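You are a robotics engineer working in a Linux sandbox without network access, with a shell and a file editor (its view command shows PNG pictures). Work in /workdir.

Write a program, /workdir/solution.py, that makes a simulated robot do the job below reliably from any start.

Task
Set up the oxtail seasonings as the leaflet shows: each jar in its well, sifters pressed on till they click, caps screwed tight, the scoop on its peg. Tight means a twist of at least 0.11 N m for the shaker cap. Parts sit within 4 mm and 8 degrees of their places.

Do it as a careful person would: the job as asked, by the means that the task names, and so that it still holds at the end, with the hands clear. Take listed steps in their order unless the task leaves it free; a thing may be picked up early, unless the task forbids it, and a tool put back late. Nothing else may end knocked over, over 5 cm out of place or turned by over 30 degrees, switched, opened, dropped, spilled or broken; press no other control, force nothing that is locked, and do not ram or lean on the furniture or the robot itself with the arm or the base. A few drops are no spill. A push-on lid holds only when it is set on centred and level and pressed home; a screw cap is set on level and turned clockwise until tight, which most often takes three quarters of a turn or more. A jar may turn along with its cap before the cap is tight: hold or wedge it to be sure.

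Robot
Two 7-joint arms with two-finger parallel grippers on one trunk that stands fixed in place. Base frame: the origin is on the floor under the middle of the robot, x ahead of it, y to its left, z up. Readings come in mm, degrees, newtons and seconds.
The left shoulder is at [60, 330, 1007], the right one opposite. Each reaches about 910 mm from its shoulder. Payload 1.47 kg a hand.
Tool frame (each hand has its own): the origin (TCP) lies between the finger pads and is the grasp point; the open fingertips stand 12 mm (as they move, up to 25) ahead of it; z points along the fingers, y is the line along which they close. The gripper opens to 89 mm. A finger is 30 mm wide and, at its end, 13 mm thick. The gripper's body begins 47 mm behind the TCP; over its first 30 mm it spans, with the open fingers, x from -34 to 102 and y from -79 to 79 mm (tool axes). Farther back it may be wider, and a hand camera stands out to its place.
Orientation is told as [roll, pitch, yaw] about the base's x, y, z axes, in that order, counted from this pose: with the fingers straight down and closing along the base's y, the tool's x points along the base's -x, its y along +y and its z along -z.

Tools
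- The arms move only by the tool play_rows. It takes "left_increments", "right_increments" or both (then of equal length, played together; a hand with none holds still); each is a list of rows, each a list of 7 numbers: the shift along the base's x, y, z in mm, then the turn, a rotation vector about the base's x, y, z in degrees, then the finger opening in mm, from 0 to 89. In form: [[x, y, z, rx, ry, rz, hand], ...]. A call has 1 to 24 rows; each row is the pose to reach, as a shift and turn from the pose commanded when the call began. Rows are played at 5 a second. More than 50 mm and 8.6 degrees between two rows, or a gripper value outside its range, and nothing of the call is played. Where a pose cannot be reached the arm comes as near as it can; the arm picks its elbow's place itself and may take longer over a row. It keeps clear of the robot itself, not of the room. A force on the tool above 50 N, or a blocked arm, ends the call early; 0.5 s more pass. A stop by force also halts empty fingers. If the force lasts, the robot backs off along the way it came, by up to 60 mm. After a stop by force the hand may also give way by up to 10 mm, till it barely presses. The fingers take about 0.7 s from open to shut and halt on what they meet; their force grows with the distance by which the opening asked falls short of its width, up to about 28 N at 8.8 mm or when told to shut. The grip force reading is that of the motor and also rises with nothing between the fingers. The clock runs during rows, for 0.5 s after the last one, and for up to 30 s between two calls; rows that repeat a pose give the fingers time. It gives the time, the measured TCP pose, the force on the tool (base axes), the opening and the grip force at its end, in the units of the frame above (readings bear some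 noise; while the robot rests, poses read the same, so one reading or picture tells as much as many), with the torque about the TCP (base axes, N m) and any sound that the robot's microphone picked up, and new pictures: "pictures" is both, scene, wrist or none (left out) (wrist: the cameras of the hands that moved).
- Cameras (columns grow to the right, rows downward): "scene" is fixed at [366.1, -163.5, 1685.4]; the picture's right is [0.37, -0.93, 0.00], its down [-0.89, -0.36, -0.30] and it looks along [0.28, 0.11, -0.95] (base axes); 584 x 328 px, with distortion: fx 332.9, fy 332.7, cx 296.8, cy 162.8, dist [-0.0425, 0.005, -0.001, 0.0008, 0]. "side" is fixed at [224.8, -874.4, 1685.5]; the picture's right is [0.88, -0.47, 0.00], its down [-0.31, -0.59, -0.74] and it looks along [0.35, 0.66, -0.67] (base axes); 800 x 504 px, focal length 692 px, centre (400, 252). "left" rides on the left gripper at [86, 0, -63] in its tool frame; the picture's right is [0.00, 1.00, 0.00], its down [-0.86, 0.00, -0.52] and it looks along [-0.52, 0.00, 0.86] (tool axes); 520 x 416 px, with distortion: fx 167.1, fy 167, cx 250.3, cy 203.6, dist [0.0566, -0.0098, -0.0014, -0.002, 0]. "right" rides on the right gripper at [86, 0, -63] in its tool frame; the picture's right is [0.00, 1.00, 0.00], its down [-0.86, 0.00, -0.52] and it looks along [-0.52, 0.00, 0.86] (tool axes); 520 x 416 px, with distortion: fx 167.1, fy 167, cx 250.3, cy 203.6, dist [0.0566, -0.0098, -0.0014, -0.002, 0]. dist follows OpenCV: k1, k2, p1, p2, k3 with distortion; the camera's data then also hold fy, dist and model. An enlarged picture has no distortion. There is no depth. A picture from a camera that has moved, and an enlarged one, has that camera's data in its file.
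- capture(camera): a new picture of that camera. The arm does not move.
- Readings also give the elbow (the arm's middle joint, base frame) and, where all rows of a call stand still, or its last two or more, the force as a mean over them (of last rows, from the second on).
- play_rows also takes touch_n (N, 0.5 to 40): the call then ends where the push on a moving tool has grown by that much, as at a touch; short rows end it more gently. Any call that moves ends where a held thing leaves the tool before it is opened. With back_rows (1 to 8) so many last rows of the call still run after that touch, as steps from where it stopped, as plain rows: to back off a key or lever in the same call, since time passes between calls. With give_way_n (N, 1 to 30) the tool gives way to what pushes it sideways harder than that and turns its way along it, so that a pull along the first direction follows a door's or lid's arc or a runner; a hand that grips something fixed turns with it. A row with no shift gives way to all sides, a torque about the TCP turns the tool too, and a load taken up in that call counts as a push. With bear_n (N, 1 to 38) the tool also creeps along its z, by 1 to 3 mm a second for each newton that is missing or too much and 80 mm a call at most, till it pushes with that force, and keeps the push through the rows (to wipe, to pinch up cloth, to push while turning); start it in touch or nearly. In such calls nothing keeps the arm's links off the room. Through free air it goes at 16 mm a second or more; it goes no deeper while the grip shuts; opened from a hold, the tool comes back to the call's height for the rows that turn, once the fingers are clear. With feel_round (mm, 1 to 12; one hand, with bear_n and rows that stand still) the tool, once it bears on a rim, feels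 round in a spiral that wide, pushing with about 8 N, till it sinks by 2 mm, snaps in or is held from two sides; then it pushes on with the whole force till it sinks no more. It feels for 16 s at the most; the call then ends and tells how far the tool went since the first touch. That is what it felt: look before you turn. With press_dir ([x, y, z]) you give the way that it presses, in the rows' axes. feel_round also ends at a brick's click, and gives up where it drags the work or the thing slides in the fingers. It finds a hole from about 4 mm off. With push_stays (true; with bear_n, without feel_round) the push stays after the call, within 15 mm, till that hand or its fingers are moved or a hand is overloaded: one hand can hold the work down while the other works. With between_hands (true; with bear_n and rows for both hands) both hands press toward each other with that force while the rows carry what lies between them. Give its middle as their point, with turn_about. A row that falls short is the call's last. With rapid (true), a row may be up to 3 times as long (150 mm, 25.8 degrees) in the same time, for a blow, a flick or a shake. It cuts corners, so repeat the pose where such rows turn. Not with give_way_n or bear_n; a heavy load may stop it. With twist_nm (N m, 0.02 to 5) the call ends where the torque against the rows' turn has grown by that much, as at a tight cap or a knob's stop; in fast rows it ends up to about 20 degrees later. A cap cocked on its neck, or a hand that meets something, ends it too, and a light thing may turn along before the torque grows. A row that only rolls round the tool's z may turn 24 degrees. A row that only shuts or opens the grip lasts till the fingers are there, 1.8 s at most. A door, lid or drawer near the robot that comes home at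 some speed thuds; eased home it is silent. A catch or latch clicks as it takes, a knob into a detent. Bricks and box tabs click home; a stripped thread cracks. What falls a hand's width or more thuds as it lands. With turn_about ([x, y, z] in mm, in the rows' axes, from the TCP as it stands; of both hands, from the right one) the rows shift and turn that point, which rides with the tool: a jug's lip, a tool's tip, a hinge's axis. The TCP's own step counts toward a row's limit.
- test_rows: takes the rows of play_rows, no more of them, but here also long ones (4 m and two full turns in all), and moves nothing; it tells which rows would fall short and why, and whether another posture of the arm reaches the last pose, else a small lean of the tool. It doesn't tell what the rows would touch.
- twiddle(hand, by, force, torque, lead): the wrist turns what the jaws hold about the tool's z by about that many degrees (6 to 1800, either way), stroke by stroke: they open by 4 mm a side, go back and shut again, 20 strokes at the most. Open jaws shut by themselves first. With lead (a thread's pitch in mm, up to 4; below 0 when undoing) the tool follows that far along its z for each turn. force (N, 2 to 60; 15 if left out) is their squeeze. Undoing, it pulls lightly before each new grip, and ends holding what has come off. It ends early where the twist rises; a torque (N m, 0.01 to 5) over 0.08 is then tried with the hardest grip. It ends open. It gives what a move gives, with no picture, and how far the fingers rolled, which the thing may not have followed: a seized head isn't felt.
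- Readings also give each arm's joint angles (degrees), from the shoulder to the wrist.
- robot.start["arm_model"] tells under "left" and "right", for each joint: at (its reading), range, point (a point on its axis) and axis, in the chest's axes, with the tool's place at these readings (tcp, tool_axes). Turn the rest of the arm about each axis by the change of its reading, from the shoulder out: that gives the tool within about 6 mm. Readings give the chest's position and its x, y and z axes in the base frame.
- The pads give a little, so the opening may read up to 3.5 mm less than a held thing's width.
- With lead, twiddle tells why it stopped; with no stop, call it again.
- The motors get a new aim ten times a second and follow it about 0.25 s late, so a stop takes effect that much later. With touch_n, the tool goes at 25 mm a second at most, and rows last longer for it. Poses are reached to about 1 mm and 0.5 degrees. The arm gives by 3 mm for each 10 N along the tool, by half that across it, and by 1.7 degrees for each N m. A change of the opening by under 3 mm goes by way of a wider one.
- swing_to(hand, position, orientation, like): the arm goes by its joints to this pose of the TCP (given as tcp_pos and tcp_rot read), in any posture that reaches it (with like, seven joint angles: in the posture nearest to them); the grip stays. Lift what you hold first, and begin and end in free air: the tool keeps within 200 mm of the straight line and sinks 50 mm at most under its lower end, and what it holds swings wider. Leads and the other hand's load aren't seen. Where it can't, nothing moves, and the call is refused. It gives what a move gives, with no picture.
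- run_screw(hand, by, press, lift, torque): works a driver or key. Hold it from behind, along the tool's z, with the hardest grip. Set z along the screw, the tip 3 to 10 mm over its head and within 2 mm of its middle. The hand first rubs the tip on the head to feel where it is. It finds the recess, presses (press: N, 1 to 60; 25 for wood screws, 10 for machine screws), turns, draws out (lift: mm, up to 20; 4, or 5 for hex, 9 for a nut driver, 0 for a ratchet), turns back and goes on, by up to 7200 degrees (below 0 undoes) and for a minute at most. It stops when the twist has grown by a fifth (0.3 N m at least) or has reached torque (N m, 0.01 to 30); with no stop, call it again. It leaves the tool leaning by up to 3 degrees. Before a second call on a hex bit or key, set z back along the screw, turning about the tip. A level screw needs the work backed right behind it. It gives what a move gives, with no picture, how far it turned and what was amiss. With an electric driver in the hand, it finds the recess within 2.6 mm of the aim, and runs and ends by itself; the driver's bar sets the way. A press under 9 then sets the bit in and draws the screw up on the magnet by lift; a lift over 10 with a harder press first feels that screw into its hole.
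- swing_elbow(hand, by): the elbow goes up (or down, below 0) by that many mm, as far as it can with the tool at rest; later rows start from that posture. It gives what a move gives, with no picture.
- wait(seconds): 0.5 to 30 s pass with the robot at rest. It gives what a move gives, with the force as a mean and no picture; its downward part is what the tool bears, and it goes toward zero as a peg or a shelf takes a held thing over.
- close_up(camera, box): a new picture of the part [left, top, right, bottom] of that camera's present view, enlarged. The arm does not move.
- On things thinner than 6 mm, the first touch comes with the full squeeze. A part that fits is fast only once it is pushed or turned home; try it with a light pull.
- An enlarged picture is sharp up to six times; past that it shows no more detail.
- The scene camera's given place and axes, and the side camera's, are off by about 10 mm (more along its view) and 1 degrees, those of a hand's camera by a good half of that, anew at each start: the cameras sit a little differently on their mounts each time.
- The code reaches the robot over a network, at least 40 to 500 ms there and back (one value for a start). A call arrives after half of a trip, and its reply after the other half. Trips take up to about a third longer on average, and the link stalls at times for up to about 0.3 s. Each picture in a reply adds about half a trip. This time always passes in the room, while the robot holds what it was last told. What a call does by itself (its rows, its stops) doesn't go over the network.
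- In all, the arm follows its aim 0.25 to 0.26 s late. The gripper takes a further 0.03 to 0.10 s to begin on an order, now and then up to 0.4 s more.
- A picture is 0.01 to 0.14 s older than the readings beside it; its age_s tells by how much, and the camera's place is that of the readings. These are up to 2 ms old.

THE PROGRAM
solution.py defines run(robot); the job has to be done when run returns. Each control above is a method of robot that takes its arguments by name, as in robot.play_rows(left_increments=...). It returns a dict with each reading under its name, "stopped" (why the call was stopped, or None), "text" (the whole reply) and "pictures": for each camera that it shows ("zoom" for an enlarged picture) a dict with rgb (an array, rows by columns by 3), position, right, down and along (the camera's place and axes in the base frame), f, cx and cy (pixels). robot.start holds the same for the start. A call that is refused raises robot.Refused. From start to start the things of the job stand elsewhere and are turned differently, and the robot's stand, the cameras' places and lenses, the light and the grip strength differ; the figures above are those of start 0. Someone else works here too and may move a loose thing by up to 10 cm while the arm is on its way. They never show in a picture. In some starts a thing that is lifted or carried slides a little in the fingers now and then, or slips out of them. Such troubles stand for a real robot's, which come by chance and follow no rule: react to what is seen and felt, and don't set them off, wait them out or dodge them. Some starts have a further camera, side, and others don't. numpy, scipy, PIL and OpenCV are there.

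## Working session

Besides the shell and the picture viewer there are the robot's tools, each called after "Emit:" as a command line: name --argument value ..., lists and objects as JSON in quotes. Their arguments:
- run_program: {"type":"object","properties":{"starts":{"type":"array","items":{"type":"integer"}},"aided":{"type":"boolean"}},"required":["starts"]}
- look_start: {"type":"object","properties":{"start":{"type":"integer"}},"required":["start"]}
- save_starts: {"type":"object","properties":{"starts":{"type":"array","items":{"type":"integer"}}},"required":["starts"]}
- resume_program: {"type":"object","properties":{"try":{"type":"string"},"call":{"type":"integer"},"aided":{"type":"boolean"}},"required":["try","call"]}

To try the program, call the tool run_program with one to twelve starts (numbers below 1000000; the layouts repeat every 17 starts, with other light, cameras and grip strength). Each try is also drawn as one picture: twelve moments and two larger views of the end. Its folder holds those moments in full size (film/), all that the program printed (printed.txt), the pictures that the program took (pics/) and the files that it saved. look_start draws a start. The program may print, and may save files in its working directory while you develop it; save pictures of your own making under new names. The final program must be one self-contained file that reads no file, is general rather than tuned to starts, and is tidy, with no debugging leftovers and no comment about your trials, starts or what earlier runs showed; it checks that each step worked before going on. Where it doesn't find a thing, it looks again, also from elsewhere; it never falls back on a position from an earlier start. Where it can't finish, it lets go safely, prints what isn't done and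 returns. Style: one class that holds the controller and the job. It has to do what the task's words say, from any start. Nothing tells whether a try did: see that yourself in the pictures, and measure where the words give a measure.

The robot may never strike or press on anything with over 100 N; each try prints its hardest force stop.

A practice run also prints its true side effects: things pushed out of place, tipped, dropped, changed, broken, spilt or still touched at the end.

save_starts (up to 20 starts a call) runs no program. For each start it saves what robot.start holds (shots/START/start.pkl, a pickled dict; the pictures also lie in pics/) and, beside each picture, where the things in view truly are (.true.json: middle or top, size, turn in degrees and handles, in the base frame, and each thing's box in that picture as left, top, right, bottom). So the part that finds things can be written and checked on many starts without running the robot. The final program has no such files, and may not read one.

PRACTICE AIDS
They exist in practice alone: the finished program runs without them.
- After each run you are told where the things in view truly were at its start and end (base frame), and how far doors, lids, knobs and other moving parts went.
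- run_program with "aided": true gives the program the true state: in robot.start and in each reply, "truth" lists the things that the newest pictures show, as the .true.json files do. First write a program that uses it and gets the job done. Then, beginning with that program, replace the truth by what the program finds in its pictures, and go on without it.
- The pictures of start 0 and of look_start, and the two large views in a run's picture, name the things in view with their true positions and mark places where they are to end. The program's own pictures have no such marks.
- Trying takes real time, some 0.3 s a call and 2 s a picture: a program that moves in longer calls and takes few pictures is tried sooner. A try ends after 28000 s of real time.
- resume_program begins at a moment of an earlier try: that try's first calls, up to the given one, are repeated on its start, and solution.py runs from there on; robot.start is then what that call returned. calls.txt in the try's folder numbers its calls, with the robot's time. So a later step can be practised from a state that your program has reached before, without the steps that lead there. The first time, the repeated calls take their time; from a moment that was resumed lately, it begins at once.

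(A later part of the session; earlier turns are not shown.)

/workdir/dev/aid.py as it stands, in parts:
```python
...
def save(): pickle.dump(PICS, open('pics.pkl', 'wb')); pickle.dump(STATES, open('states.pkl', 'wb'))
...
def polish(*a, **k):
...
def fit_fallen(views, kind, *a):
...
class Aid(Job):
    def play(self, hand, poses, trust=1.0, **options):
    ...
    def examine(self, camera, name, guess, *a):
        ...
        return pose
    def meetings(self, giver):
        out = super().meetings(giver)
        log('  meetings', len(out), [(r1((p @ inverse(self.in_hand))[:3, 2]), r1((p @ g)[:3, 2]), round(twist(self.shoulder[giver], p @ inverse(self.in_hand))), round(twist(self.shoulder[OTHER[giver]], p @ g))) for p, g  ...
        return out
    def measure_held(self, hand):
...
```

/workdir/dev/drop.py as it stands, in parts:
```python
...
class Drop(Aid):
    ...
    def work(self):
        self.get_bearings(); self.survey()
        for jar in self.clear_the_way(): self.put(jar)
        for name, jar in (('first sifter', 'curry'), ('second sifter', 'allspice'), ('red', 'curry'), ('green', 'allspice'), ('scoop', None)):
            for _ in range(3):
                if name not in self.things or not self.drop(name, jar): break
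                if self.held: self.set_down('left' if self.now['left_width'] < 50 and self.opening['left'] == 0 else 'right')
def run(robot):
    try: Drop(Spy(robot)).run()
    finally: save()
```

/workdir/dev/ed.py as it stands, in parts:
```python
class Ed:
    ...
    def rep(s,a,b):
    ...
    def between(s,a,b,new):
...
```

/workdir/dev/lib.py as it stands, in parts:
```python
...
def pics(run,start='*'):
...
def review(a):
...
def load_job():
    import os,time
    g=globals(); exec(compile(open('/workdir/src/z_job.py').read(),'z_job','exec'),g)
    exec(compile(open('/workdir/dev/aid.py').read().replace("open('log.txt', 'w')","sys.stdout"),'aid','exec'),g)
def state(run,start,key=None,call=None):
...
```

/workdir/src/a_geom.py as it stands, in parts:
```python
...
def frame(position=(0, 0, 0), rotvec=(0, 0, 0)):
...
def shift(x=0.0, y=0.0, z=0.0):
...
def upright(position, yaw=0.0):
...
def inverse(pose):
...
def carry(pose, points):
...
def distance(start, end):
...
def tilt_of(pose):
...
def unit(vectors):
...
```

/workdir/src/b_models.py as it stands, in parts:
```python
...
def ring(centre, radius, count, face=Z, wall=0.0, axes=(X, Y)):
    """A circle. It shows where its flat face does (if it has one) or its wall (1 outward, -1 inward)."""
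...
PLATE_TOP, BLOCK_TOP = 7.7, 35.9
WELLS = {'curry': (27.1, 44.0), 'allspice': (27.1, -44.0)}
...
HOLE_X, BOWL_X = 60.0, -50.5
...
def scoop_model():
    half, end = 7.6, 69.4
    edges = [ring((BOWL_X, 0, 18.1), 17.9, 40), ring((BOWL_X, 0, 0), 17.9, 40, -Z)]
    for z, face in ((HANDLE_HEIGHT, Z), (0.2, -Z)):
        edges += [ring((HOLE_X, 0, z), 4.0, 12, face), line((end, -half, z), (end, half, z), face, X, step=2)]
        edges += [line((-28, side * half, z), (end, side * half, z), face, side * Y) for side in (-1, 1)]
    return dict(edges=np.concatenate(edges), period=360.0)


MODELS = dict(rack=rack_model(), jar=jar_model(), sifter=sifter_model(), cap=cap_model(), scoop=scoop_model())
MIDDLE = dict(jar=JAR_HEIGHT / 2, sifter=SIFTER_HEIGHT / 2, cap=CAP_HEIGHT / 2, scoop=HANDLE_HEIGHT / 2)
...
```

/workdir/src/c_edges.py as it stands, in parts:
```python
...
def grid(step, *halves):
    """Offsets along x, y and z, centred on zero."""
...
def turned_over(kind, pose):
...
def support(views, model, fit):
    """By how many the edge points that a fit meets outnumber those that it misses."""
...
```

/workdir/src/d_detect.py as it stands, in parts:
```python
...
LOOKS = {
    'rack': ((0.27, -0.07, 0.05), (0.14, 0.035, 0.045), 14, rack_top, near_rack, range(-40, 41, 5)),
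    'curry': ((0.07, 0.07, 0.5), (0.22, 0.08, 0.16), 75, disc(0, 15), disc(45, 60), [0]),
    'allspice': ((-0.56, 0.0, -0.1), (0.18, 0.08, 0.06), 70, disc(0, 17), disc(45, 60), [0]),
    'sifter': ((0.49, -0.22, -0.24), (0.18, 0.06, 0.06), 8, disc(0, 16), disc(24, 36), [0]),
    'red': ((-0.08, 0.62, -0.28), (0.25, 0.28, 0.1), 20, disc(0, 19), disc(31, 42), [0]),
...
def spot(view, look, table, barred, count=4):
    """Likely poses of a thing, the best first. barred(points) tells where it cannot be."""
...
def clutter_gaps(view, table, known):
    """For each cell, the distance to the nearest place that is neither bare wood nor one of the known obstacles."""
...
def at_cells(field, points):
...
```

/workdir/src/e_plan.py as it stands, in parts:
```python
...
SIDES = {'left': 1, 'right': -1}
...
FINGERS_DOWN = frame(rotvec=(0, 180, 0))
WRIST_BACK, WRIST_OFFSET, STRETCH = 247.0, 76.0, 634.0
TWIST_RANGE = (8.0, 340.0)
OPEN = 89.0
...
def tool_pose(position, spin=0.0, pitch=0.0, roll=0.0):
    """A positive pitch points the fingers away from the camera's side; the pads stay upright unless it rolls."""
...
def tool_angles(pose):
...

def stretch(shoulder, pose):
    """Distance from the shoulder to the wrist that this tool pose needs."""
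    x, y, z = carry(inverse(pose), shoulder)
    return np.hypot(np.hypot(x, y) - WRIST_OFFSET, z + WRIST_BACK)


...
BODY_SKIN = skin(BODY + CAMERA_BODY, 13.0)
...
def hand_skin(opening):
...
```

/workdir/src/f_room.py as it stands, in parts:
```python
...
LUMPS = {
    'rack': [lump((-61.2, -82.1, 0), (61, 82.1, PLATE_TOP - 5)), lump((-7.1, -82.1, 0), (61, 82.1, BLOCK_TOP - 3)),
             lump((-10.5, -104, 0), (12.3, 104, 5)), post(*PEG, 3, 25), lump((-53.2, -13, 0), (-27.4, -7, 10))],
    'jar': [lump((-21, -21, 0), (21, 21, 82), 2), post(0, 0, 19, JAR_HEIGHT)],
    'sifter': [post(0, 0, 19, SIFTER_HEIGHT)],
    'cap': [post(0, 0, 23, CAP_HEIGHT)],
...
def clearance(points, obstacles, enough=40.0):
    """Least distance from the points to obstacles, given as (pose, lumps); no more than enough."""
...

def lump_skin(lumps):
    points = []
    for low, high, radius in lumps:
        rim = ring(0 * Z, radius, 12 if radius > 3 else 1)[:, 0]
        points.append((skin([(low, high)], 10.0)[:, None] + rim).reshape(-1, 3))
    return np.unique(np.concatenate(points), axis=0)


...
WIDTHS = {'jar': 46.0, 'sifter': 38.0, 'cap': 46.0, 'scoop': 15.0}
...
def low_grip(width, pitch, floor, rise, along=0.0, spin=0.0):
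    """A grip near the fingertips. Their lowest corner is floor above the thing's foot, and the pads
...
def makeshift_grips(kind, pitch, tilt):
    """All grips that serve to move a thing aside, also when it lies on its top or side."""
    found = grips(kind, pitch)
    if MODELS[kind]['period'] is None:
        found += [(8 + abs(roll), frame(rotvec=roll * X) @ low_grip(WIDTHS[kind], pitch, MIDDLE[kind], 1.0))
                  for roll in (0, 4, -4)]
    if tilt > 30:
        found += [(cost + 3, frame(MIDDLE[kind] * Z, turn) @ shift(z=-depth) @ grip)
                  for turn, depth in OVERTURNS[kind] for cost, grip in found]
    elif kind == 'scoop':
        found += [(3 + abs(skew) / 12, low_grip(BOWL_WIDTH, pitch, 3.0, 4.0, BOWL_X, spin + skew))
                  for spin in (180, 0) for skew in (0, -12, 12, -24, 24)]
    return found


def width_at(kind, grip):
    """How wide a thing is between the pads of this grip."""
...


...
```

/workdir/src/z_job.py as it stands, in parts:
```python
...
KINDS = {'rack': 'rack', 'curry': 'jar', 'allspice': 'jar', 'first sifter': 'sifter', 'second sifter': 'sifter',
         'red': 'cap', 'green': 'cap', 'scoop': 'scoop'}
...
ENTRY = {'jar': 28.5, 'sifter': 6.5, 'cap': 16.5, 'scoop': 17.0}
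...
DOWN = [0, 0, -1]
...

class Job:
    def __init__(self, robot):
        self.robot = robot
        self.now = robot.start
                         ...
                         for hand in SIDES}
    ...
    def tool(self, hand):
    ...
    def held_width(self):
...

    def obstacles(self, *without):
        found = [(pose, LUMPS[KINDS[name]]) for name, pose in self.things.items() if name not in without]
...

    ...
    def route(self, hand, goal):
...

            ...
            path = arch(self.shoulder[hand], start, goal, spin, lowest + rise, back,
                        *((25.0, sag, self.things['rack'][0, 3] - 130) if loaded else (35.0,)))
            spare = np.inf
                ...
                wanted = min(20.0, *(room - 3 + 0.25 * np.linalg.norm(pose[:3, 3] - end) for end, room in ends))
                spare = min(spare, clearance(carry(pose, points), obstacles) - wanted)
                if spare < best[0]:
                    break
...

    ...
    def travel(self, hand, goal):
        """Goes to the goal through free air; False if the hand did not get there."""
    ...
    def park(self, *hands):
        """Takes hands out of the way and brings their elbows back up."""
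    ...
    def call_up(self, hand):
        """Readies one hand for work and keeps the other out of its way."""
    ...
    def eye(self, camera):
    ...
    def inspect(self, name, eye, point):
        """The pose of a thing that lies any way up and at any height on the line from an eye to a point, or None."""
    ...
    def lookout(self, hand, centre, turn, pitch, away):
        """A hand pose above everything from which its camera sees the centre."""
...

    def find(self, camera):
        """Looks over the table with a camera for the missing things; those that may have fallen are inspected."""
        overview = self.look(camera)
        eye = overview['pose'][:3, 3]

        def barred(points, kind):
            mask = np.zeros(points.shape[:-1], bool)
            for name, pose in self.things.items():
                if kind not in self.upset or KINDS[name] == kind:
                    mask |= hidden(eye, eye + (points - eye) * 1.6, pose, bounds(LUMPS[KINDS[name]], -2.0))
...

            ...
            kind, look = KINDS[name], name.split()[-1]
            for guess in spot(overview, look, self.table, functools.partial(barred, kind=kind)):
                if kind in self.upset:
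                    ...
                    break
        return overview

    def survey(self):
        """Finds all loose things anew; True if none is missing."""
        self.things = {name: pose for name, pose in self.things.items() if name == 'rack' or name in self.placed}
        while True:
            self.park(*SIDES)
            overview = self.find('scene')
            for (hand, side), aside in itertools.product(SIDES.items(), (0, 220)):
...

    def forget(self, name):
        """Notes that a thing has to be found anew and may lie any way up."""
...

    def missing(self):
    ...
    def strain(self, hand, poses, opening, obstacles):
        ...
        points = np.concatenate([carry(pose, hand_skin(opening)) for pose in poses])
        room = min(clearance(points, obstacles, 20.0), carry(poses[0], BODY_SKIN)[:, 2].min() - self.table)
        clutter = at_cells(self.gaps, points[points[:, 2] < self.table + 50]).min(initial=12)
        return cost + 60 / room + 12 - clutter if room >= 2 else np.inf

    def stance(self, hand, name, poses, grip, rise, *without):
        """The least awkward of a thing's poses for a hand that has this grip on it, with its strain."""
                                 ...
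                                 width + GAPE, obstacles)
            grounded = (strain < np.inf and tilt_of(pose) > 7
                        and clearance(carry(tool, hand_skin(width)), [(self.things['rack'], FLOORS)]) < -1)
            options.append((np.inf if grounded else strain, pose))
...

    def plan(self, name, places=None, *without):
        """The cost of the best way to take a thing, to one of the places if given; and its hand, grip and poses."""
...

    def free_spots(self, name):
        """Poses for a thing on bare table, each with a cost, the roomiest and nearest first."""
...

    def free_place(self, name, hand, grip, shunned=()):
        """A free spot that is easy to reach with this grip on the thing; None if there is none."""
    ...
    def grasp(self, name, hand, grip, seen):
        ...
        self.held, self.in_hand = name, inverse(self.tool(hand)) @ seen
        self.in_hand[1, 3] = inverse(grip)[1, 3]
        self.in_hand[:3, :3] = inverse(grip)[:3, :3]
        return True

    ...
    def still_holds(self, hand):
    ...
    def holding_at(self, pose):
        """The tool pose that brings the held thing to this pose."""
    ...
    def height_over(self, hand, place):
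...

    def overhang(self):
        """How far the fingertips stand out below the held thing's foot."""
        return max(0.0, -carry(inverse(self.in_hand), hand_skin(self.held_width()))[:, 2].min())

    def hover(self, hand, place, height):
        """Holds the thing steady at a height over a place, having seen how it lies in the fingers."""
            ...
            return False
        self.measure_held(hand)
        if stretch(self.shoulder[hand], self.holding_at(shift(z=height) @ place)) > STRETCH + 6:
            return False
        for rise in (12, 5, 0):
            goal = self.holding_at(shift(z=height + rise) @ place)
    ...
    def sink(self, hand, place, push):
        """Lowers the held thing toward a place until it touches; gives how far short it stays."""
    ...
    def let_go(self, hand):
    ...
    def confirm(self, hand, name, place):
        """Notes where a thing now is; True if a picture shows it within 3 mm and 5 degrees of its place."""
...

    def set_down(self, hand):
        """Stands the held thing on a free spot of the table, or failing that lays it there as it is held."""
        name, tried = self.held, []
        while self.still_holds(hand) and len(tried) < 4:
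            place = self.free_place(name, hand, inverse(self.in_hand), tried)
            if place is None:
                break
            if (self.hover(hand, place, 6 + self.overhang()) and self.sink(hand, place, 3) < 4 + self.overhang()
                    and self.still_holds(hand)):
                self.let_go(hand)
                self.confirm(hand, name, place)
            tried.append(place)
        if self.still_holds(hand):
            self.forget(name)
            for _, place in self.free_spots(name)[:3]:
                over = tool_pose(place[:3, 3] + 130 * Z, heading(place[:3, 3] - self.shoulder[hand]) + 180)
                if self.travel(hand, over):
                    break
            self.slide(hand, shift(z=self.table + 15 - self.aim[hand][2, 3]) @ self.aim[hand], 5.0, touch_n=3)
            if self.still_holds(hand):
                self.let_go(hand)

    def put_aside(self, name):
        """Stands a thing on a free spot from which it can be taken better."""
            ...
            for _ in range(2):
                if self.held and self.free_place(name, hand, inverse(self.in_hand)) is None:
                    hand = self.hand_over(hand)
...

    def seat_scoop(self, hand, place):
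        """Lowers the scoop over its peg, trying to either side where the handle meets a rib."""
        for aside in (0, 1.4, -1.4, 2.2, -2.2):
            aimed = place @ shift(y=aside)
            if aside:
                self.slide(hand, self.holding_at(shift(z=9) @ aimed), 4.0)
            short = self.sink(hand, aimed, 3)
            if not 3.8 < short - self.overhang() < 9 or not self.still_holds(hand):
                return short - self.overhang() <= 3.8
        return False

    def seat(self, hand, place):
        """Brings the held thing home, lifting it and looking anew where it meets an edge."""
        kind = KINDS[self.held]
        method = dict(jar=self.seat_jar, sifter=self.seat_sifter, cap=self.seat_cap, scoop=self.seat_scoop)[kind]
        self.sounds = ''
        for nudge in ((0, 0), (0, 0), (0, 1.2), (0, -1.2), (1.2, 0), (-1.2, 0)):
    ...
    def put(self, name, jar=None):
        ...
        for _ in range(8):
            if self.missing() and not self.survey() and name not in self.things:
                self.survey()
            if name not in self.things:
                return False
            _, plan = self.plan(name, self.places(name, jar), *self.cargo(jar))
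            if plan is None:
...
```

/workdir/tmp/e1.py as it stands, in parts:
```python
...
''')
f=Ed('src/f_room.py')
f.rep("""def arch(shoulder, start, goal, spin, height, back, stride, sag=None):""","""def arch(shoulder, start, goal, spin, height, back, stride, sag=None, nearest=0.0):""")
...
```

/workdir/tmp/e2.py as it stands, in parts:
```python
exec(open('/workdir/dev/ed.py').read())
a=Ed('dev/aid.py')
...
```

View /workdir/tmp/a.png

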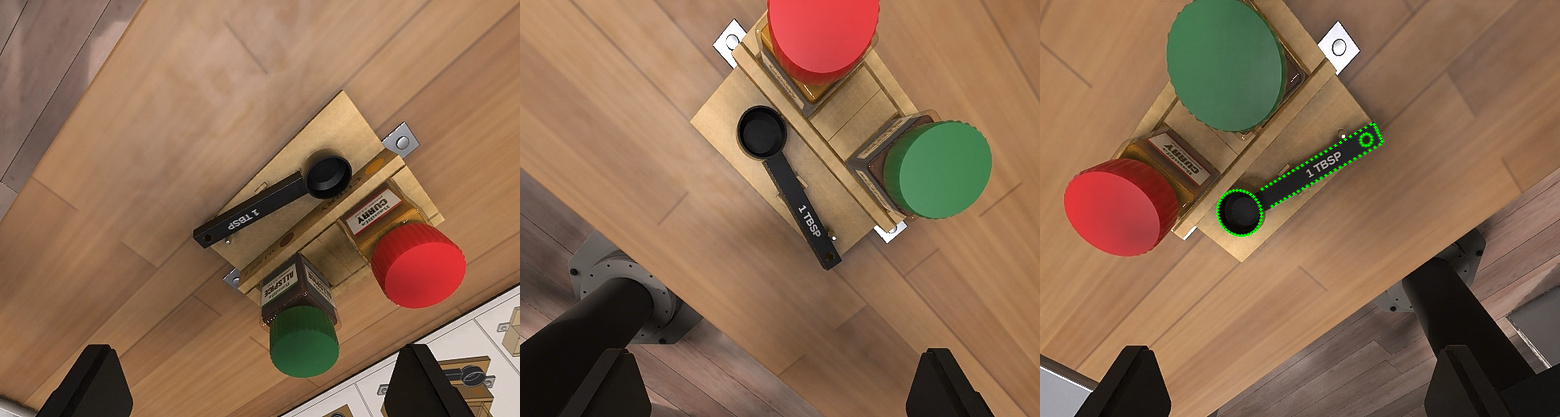

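```bash
cd /workdir && cat > tmp/e3.py <<'EOF'
exec(open('/workdir/dev/ed.py').read())
b=Ed('src/b_models.py')
b.rep("""    edges = [ring((BOWL_X, 0, 18.1), 17.9, 40), ring((BOWL_X, 0, 0), 17.9, 40, -Z)]
""","""    edges = [ring((BOWL_X, 0, 18.1), 17.9, 40), ring((BOWL_X, 0, 16.5), 17.9, 40, -Z), ring((BOWL_X, 0, 0), 13.8, 20, -Z)]
""")
e=Ed('src/e_plan.py')
e.rep("""def stretch(shoulder, pose):
    \"\"\"Distance from the shoulder to the wrist that this tool pose needs.\"\"\"
    x, y, z = carry(inverse(pose), shoulder)
    return np.hypot(np.hypot(x, y) - WRIST_OFFSET, z + WRIST_BACK)
""","""def wrist(shoulder, pose):
    \"\"\"Where the forearm ends for this tool pose.\"\"\"
    return carry(pose, WRIST_OFFSET * unit(carry(inverse(pose), shoulder) * (1, 1, 0)) - WRIST_BACK * Z)


def stretch(shoulder, pose):
    return np.linalg.norm(wrist(shoulder, pose) - shoulder)
""")
e.rep("WRIST_BACK, WRIST_OFFSET, STRETCH = 247.0, 76.0, 634.0","WRIST_BACK, WRIST_OFFSET, WRIST_RADIUS, STRETCH = 247.0, 76.0, 76.0, 634.0")
f=Ed('src/f_room.py')
f.rep("""def lump_skin(lumps):""","""def wrist_room(shoulder, pose, obstacles):
    \"\"\"Clearance of the wrist and the forearm's end from all obstacles that are lower than they.\"\"\"
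    end = wrist(shoulder, pose)
    points = np.array([end, end + 60 * unit(shoulder - end)])
    low = [(place, lumps) for place, lumps in obstacles if lumps is not LUMPS['leaflet']]
    return clearance(points, low, WRIST_RADIUS + 20) - WRIST_RADIUS if end[2] < shoulder[2] else 20.0


def lump_skin(lumps):""")
f.rep("""    if MODELS[kind]['period'] is None:
        found += [(8 + abs(roll), frame(rotvec=roll * X) @ low_grip(WIDTHS[kind], pitch, MIDDLE[kind], 1.0))
                  for roll in (0, 4, -4)]
""","""    if kind == 'scoop' and 4 < tilt < 30:
        found += [(8 + abs(roll) / 2, frame(rotvec=roll * X) @ low_grip(WIDTHS[kind], pitch, 5.0, 1.0, along, spin))
                  for roll in (0, 8, -8, 16, -16, 24, -24) for along in (-12.5, 10, 32, 50) for spin in (180, 0)]
    elif MODELS[kind]['period'] is None:
        found += [(8 + abs(roll), frame(rotvec=roll * X) @ low_grip(WIDTHS[kind], pitch, MIDDLE[kind], 1.0))
                  for roll in (0, 4, -4)]
""")
f.rep("""def width_at(kind, grip):""","""def squared(grip):
    \"\"\"The grip once the pads have turned the thing square to themselves.\"\"\"
    closing = grip[:3, 1]
    level = closing * ((1, 1, 0) if abs(closing[2]) < 0.7 else Z)
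    return frame(rotvec=Rotation.align_vectors([level], [closing])[0].as_rotvec(degrees=True)) @ grip


def width_at(kind, grip):""")
z=Ed('src/z_job.py')
z.rep("""        self.in_hand[1, 3] = inverse(grip)[1, 3]
        self.in_hand[:3, :3] = inverse(grip)[:3, :3]
""","""        self.in_hand[1, 3] = inverse(grip)[1, 3]
        self.in_hand[:3, :3] = inverse(squared(grip))[:3, :3]
""")
z.rep("""                spare = min(spare, clearance(carry(pose, points), obstacles) - wanted)
""","""                spare = min(spare, clearance(carry(pose, points), obstacles) - wanted,
                            wrist_room(self.shoulder[hand], pose, obstacles))
""")
z.rep("""self.things['rack'][0, 3] - 130) if""","""self.front() + 45) if""")
z.rep("""    def obstacles(self, *without):""","""    def front(self):
        \"\"\"How near to the robot a thing may lie and still be well on the table.\"\"\"
        return self.things['rack'][0, 3] - 178

    def obstacles(self, *without):""")
z.rep("""        room = min(clearance(points, obstacles, 20.0), carry(poses[0], BODY_SKIN)[:, 2].min() - self.table)
""","""        room = min(clearance(points, obstacles, 20.0), carry(poses[0], BODY_SKIN)[:, 2].min() - self.table,
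                   wrist_room(self.shoulder[hand], poses[0], obstacles))
""")
z.between("    def free_spots(self, name):","    def meetings(self",'''    def free_place(self, hand, lie=np.eye(4), shunned=()):
        """A roomy spot of bare table where the hand can put the held thing, lying as given; None if there is none."""
        rack, points = self.things['rack'], lump_skin(LUMPS[KINDS[self.held]])
        obstacles = self.obstacles() + [(rack @ shift(*well, PLATE_TOP), LUMPS['jar']) for well in WELLS.values()]
        lie, spots = shift(z=-carry(lie, points)[:, 2].min()) @ lie, []
        for x, y, yaw in itertools.product(range(540, 700, 20), range(-300, 401, 20), range(0, 360, 30)):
            pose = upright((x, y, self.table), yaw) @ lie
            body = carry(pose, points)
            if body[:, 0].min() > self.front() and all(distance(pose, other) > 30 for other in shunned):
                room = min(clearance(body, obstacles, 50.0), 1.5 * at_cells(self.gaps, body).min())
                if room > 12:
                    spots.append((0.08 * abs(y - rack[1, 3]) + 0.08 * abs(x - 590) - room, pose))
        best = (np.inf, None)
        for cost, pose in sorted(spots, key=lambda spot: spot[0]):
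            if cost + 3 < best[0]:
                strain, _ = self.stance(hand, self.held, [pose], inverse(self.in_hand), 25)
                best = min(best, (cost + strain, pose), key=lambda option: option[0])
        return best[1]

''')
z.rep("""            grounded = (strain < np.inf and tilt_of(pose) > 7
""","""            grounded = (strain < np.inf and tilt_of(pose) > 7 and name != self.held
""")
z.rep("""        self.measure_held(hand)
        if stretch(self.shoulder[hand], self.holding_at(shift(z=height) @ place)) > STRETCH + 6:
            return False
""","""        self.measure_held(hand)
        if not self.can_reach(hand, place):
            return False
""")
z.rep("""    def hover(self, hand, place, height):""","""    def can_reach(self, hand, place):
        \"\"\"Whether the arm can bring the held thing to a place, as it now lies in the fingers.\"\"\"
        shoulder, goal = self.shoulder[hand], self.holding_at(place)
        return (stretch(shoulder, goal) < STRETCH + 6 and goal[2, 2] < -0.5
                and wrist_room(shoulder, goal, self.obstacles()) > -2)

    def hover(self, hand, place, height):""")
z.between("    def set_down(self, hand):","    def put_aside(self",'''    def set_down(self, hand):
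        """Stands the held thing on a free spot of the table, or failing that lays it there as it is held."""
        name, tried = self.held, []
        for pitch in (None, None, None, np.clip(tool_angles(self.aim[hand])[1], -40, 20), 0, 0):
            lie = np.eye(4) if pitch is None else tool_pose((0, 0, 0), 0, pitch) @ self.in_hand
            place = self.free_place(hand, upright(-lie[:3, 3]) @ lie, tried) if self.still_holds(hand) else None
            if place is None:
                continue
            tried.append(place)
            if (self.hover(hand, place, 6 + self.overhang()) and self.sink(hand, place, 3) < 4 + self.overhang()
                    and self.still_holds(hand)):
                self.let_go(hand)
                if pitch is None:
                    self.confirm(hand, name, place)
                else:
                    self.forget(name)
        if self.held:
            raise Stuck(f'there is no room to put the {name} down')

''')
z.rep("self.free_place(name, hand, inverse(self.in_hand)) is None","self.free_place(hand) is None")
z.rep("""        return max(0.0, -carry(inverse(self.in_hand), hand_skin(self.held_width()))[:, 2].min())
""","""        lie = self.tool(hand) @ self.in_hand if False else None
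""") if False else None
z.between("    def overhang(self):","    def can_reach(",'''    def overhang(self, place):
        """How far the fingertips stand out below the held thing when it lies as at this place."""
        thing = carry(place, lump_skin(LUMPS[KINDS[self.held]]))
        return max(0.0, thing[:, 2].min() - carry(self.holding_at(place), hand_skin(self.held_width()))[:, 2].min())

''')
z.s=z.s.replace("self.overhang()","self.overhang(place)"); z.save()
z.between("    def seat_scoop(self","    def seat(self",'''    def seat_scoop(self, hand, place):
        """Lowers the scoop over its peg. Where it meets the peg's top or a rib, it circles under a light push."""
        depth = 2.5 + min(self.overhang(place), 3)
        short = self.sink(hand, place, 3)
        for _ in range(3):
            if not depth < short < ENTRY['scoop'] + 1 or not self.still_holds(hand):
                break
            middle = self.holding_at(shift(z=short) @ place)
            circles = [shift(*(1.2 + k / 9) * upright((0, 0, 0), 45 * k)[:2, 0]) @ middle for k in range(20)]
            self.play(hand, circles + [middle] * 2, bear_n=2, press_dir=DOWN)
            if self.height_over(hand, place) < short - 2:
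                self.play(hand, [self.aim[hand]] * 10, bear_n=3, press_dir=DOWN, give_way_n=1.5)
            short = self.height_over(hand, place)
        return short <= depth

''')
z.rep("""            if kind == 'sifter' and self.overhang(place) > 2:
                break
""","""            if not self.can_reach(hand, place) or kind == 'sifter' and self.overhang(place) > 2:
                break
""")
z.rep("""            if self.missing() and not self.survey() and name not in self.things:
                self.survey()
            if name not in self.things:
                return False
""","""            if self.missing() and not self.survey():
                return False
""")
z.rep("""    def find(self, camera):
        \"\"\"Looks over the table with a camera for the missing things; those that may have fallen are inspected.\"\"\"
""","""    def find(self, camera, inspected):
        \"\"\"Looks over the table with a camera for the missing things.

        Those that may have fallen are inspected; inspected lists the places where that was in vain.
        \"\"\"
""")
z.rep("""            mask = np.zeros(points.shape[:-1], bool)
            for name, pose in self.things.items():
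                if kind not in""","""            mask = points[..., 0] < self.front()
            for name, pose in self.things.items():
                if kind not in""")
z.between("            for guess in spot(overview, look, self.table, functools","        return overview\n",'''            guesses = spot(overview, look, self.table, functools.partial(barred, kind=kind))
            if kind in self.upset:
                guesses = [guess for guess in guesses
                           if all(distance(guess, other) > 20 for key, other in inspected if key == look)][:2]
            for guess in guesses:
                if kind in self.upset:
                    pose = self.inspect(name, eye, carry(guess, LOOKS[look][2] * Z))
                else:
                    pose = self.examine(camera, name, guess, *((24, 45) if kind == 'jar' else (12, 10)))
                if pose is not None:
                    self.things[name] = pose
                    break
                if kind in self.upset:
                    inspected.append((look, guess))
''')
z.between("        while True:\n            self.park(*SIDES)\n            overview = self.find('scene')","    def forget(",'''        for _ in range(3):
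            self.park(*SIDES)
            inspected = []
            overview = self.find('scene', inspected)
            for (hand, side), aside in itertools.product(SIDES.items(), (0, 220)):
                if self.missing():
                    self.call_up(hand)
                    self.opening[hand] = OPEN
                    centre = carry(self.things['rack'], (0, side * aside, 0))
                    self.travel(hand, self.lookout(hand, centre, 160, -22, 260))
                    self.find(hand, inspected)
            self.gaps = clutter_gaps(overview, self.table, self.obstacles())
            if not self.missing():
                return True
            self.upset |= {KINDS[name] for name in self.missing()}
        return False

''')
z.rep("""class Job:
""","""class Stuck(Exception):
    \"\"\"The job cannot go on.\"\"\"


class Job:
""")
EOF
python3 tmp/e3.py && dev/build.sh dev/aid.py && cat > tmp/t.py <<'EOF'
exec(open('/workdir/dev/lib.py').read()); load_job()
import time
j,a=state('031','119','put_aside',313); t=time.time()
c,p=j.plan('scoop'); print(c,time.time()-t, p and (p[0],p[1][:3,3],tool_angles(p[1]),tool_angles(p[2]@p[1]),tool_angles(squared(p[1]))))
j,a=state('031','120','hover',64); j.in_hand=frame(rotvec=17*Y)@j.in_hand if tool_angles(j.holding_at(a[1]))[1]>tool_angles(a[1]@inverse(frame(rotvec=17*Y)@j.in_hand))[1] else frame(rotvec=-17*Y)@j.in_hand
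print(tool_angles(j.holding_at(a[1])),j.can_reach('left',a[1])); t=time.time()
print(j.free_place('left'),time.time()-t)
for pitch in (-40,0):
    lie=tool_pose((0,0,0),0,pitch)@j.in_hand; p=j.free_place('left',upright(-lie[:3,3])@lie); print(p[:3,3],tilt_of(p),tool_angles(j.holding_at(p)),j.overhang(p))
m=MODELS['scoop']
for run,st,idx in (('031',117,(49,50,51)),('031',117,(70,71,72)),('031',119,(56,57,58))):
    A=pics(run,st); V=[review(A[i]) for i in idx]; c=carry(A[idx[2]]['fit'],6*Z)
    for q in (A[idx[2]]['fit'],turned_over('scoop',A[idx[2]]['fit'])):
        f=polish(V,m,[q],(5,5,5,10,10,10))[0]; print('  ',carry(f[0],6*Z),f'{tilt_of(f[0]):.0f} {f[1]:.2f} {support(V,m,f):.0f}')
    p,s=fit_fallen(V,'scoop',c+grid(4.,12,12,12),739.5); print(carry(p,6*Z),tilt_of(p),s)
EOF
python3 tmp/t.py | grep -v "^  p"
```

```text
41.04216832602558 5.160215377807617 ('right', array([ 31.11, -13.82,  31.04]), array([ 10.74, -22.71,  26.16]), array([-99.76, -25.37,   9.54]), array([  0., -25.,   0.]))
[ 90. -57.   0.] False
None 3.9518074989318848
[ 600.   -240.    759.73] 16.999999999999968 [180. -40.   0.] 0.0
[600.   180.   797.65] 56.999999999999986 [-150.    0.    0.] 0.0
   [793.87 236.56 746.72] 178 0.64 114
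   [793.7  235.91 743.25] 3 0.79 203Traceback (most recent call last):
  File "/workdir/tmp/t.py", line 15, in <module>
    p,s=fit_fallen(V,'scoop',c+grid(4.,12,12,12),739.5); print(carry(p,6*Z),tilt_of(p),s)
        ~~~~~~~~~~^^^^^^^^^^^^^^^^^^^^^^^^^^^^^^^^^^^^^
  File "aid", line 50, in fit_fallen
IndexError: list index out of range
```

```bash
cd /workdir; ls; wc -l src/*.py dev/*.py
```

```text
__pycache__
dev
pics
runs
shots
solution.py
src
start0
tmp
    63 src/a_geom.py
    96 src/b_models.py
   282 src/c_edges.py
   143 src/d_detect.py
    84 src/e_plan.py
   182 src/f_room.py
   863 src/z_job.py
   107 dev/aid.py
    35 dev/ba0.py
    53 dev/base.py
    17 dev/cam.py
    28 dev/dimfit.py
    54 dev/drop.py
    34 dev/drop2.py
    31 dev/e1.py
    22 dev/e2.py
    12 dev/e3.py
    23 dev/e4.py
    18 dev/e5.py
    33 dev/e6.py
     7 dev/ed.py
    26 dev/ev_fallen.py
    19 dev/ev_grab.py
    21 dev/ev_held.py
    10 dev/ev_held2.py
    20 dev/ev_held3.py
    21 dev/ev_hue.py
    24 dev/ev_plan.py
    10 dev/ev_route.py
    30 dev/ev_spot.py
    17 dev/ev_wood.py
    10 dev/exp1.py
    11 dev/fallen.py
    44 dev/fit2.py
    37 dev/fit_rack.py
    25 dev/fit_scoop.py
    31 dev/lib.py
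    18 dev/m1.py
     7 dev/mk_held.py
    13 dev/mont.py
    10 dev/mont2.py
    11 dev/mont3.py
     9 dev/mont4.py
    12 dev/rect.py
     9 dev/show.py
    28 dev/sum.py
  2660 total
```

```bash
cd /workdir; cat src/a_geom.py src/b_models.py
```

```text
import contextlib
import functools
import itertools

import cv2
import numpy as np
from scipy.optimize import least_squares
from scipy.spatial.transform import Rotation

X, Y, Z = np.eye(3)


# ---------------------------------------------------------------- poses (4 x 4, mm, degrees)

def frame(position=(0, 0, 0), rotvec=(0, 0, 0)):
    pose = np.eye(4)
    pose[:3, :3] = Rotation.from_rotvec(rotvec, degrees=True).as_matrix()
    pose[:3, 3] = position
    return pose


def shift(x=0.0, y=0.0, z=0.0):
    return frame((x, y, z))


def upright(position, yaw=0.0):
    return frame(position, (0, 0, yaw))


def inverse(pose):
    back = np.eye(4)
    back[:3, :3] = pose[:3, :3].T
    back[:3, 3] = -pose[:3, :3].T @ pose[:3, 3]
    return back


def carry(pose, points):
    return np.asarray(points, float) @ pose[:3, :3].T + pose[:3, 3]


def distance(start, end):
    return float(np.linalg.norm(end[:3, 3] - start[:3, 3]))


def turn_between(start, end):
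    """Rotation vector, in the base frame, that turns the first pose into the second."""
    return Rotation.from_matrix(end[:3, :3] @ start[:3, :3].T).as_rotvec(degrees=True)


def wrap(angle, period=360.0):
    return (angle + period / 2) % period - period / 2


def heading(vector):
    return float(np.degrees(np.arctan2(vector[1], vector[0])))


def tilt_of(pose):
    return float(np.degrees(np.arccos(np.clip(pose[2, 2], -1, 1))))


def unit(vectors):
    return vectors / np.maximum(np.linalg.norm(vectors, axis=-1, keepdims=True), 1e-9)


# ---------------------------------------------------------------- wire models
# An edge point is four vectors: its place, its direction and the normals of the two faces that meet there.

def line(start, end, face=Z, other=None, step=4.0):
    start, end = np.asarray(start, float), np.asarray(end, float)
    count = max(2, int(np.linalg.norm(end - start) / step))
    return np.array([[start + (end - start) * (k + 0.5) / count, unit(end - start), face,
                      face if other is None else other] for k in range(count)])


def ring(centre, radius, count, face=Z, wall=0.0, axes=(X, Y)):
    """A circle. It shows where its flat face does (if it has one) or its wall (1 outward, -1 inward)."""
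    edges = []
    for angle in np.arange(count) * 2 * np.pi / count:
        out = np.cos(angle) * axes[0] + np.sin(angle) * axes[1]
        edges.append([centre + radius * out, np.cos(angle) * axes[1] - np.sin(angle) * axes[0],
                      wall * out if face is None else face, wall * out])
    return np.array(edges)


def box(low, high):
    return np.array([low, high], float)


def around(edges, turns):
    return np.concatenate([edges @ upright((0, 0, 0), 360.0 * k / turns)[:3, :3].T for k in range(turns)])


# Rack frame: origin on the table under the plate's middle, x from the scoop's ledge toward the wells.
PLATE_TOP, BLOCK_TOP = 7.7, 35.9
WELLS = {'curry': (27.1, 44.0), 'allspice': (27.1, -44.0)}
PEG = (-40.3, -60.2)
JAR_HEIGHT, SIFTER_HEIGHT, CAP_HEIGHT, HANDLE_HEIGHT = 101.0, 9.0, 23.0, 12.0
# Scoop frame: origin under its middle, x from the bowl toward the hole.
HOLE_X, BOWL_X = 60.0, -50.5


def rack_model():
    front, step, back, half = -61.2, -7.1, 61.0, 82.1
    edges = [line((front, -half, PLATE_TOP), (front, half, PLATE_TOP)),
             line((step, -half, PLATE_TOP), (step, half, PLATE_TOP), -X),
             line((step, -half, BLOCK_TOP), (step, half, BLOCK_TOP)),
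             line((back, -half, BLOCK_TOP), (back, half, BLOCK_TOP))]
    edges += [ring((step, y, 23.3), 8.0, 20, -X, axes=(Y, Z)) for y in (66.2, -22.3)]
    for side in (-1, 1):
        edges += [line((front, side * half, PLATE_TOP), (step, side * half, PLATE_TOP)),
                  line((step, side * half, BLOCK_TOP), (back, side * half, BLOCK_TOP)),
                  line((-10.5, side * 104.1, 2.2), (12.3, side * 104.1, 2.2))]
        edges += [line((x, side * 84, 2.2), (x, side * 104.1, 2.2)) for x in (-10.5, 12.3)]
    for x, y in WELLS.values():
        mouth = around(line((24.2, -20, 33.5), (24.2, 20, 33.5), -X), 4)
        mouth[:, 0] += (x, y, 0)
        edges.append(mouth)
    walls = [((step, -half), (0.5, half)), ((54, -half), (back, half)), ((step, -17), (back, 17)),
             ((step, 71), (back, half)), ((step, -half), (back, -71))]
    return dict(edges=np.concatenate(edges), period=360.0,
                solids=[box(np.r_[low, 0] + 0.4, np.r_[high, BLOCK_TOP] - 0.4) for low, high in walls])


def jar_model():
    face = [line((23.3, -18.1, z), (23.3, 18.1, z), X, step=3) for z in (36.7, 61.9)]
    face += [line((23.3, y, 36.7), (23.3, y, 61.9), X, step=2) for y in (-18.1, 18.1)]
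    face += [line((21.0, -16, 6.5), (21.0, 16, 6.5), X), line((20.75, -16, 77.8), (20.75, 16, 77.8), step=3)]
    return dict(edges=np.concatenate([around(np.concatenate(face), 4), ring(92.3 * Z, 14.8, 40)]),
                solids=[box((-14, -14, 79), (14, 14, 91))], period=90.0)


def sifter_model():
    top = SIFTER_HEIGHT * Z
    return dict(edges=np.concatenate([ring(top, 19.0, 48, Z, 1), ring(0.3 * Z, 19.0, 48, -Z, 1), ring(top, 2.1, 8),
                                      ring(0 * Z, 17.3, 48, -Z), ring(top - 1.5 * Z, 2.1, 8, -Z)]),
                tubes=[((0, 0), 19.0, 1, 8)], period=None)


def cap_model():
    return dict(edges=np.concatenate([ring(23.2 * Z, 22.05, 48, Z, 1), ring(0 * Z, 22.9, 48, -Z, 1),
                                      ring(0 * Z, 19.9, 48, -Z)]),
                tubes=[((0, 0), 22.9, 2, 20)], period=None)


def scoop_model():
    half, end = 7.6, 69.4
    edges = [ring((BOWL_X, 0, 18.1), 17.9, 40), ring((BOWL_X, 0, 16.5), 17.9, 40, -Z), ring((BOWL_X, 0, 0), 13.8, 20, -Z)]
    for z, face in ((HANDLE_HEIGHT, Z), (0.2, -Z)):
        edges += [ring((HOLE_X, 0, z), 4.0, 12, face), line((end, -half, z), (end, half, z), face, X, step=2)]
        edges += [line((-28, side * half, z), (end, side * half, z), face, side * Y) for side in (-1, 1)]
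    return dict(edges=np.concatenate(edges), period=360.0)


MODELS = dict(rack=rack_model(), jar=jar_model(), sifter=sifter_model(), cap=cap_model(), scoop=scoop_model())
MIDDLE = dict(jar=JAR_HEIGHT / 2, sifter=SIFTER_HEIGHT / 2, cap=CAP_HEIGHT / 2, scoop=HANDLE_HEIGHT / 2)
# How a fallen thing may lie: the step between its turns about the upright, and its turns about its own x.
ATTITUDES = dict(jar=(7.5, (0, 90)), sifter=(24, range(0, 181, 20)), cap=(20, range(0, 181, 18)),
                 scoop=(4, (0, 90, 180, 270)))
```

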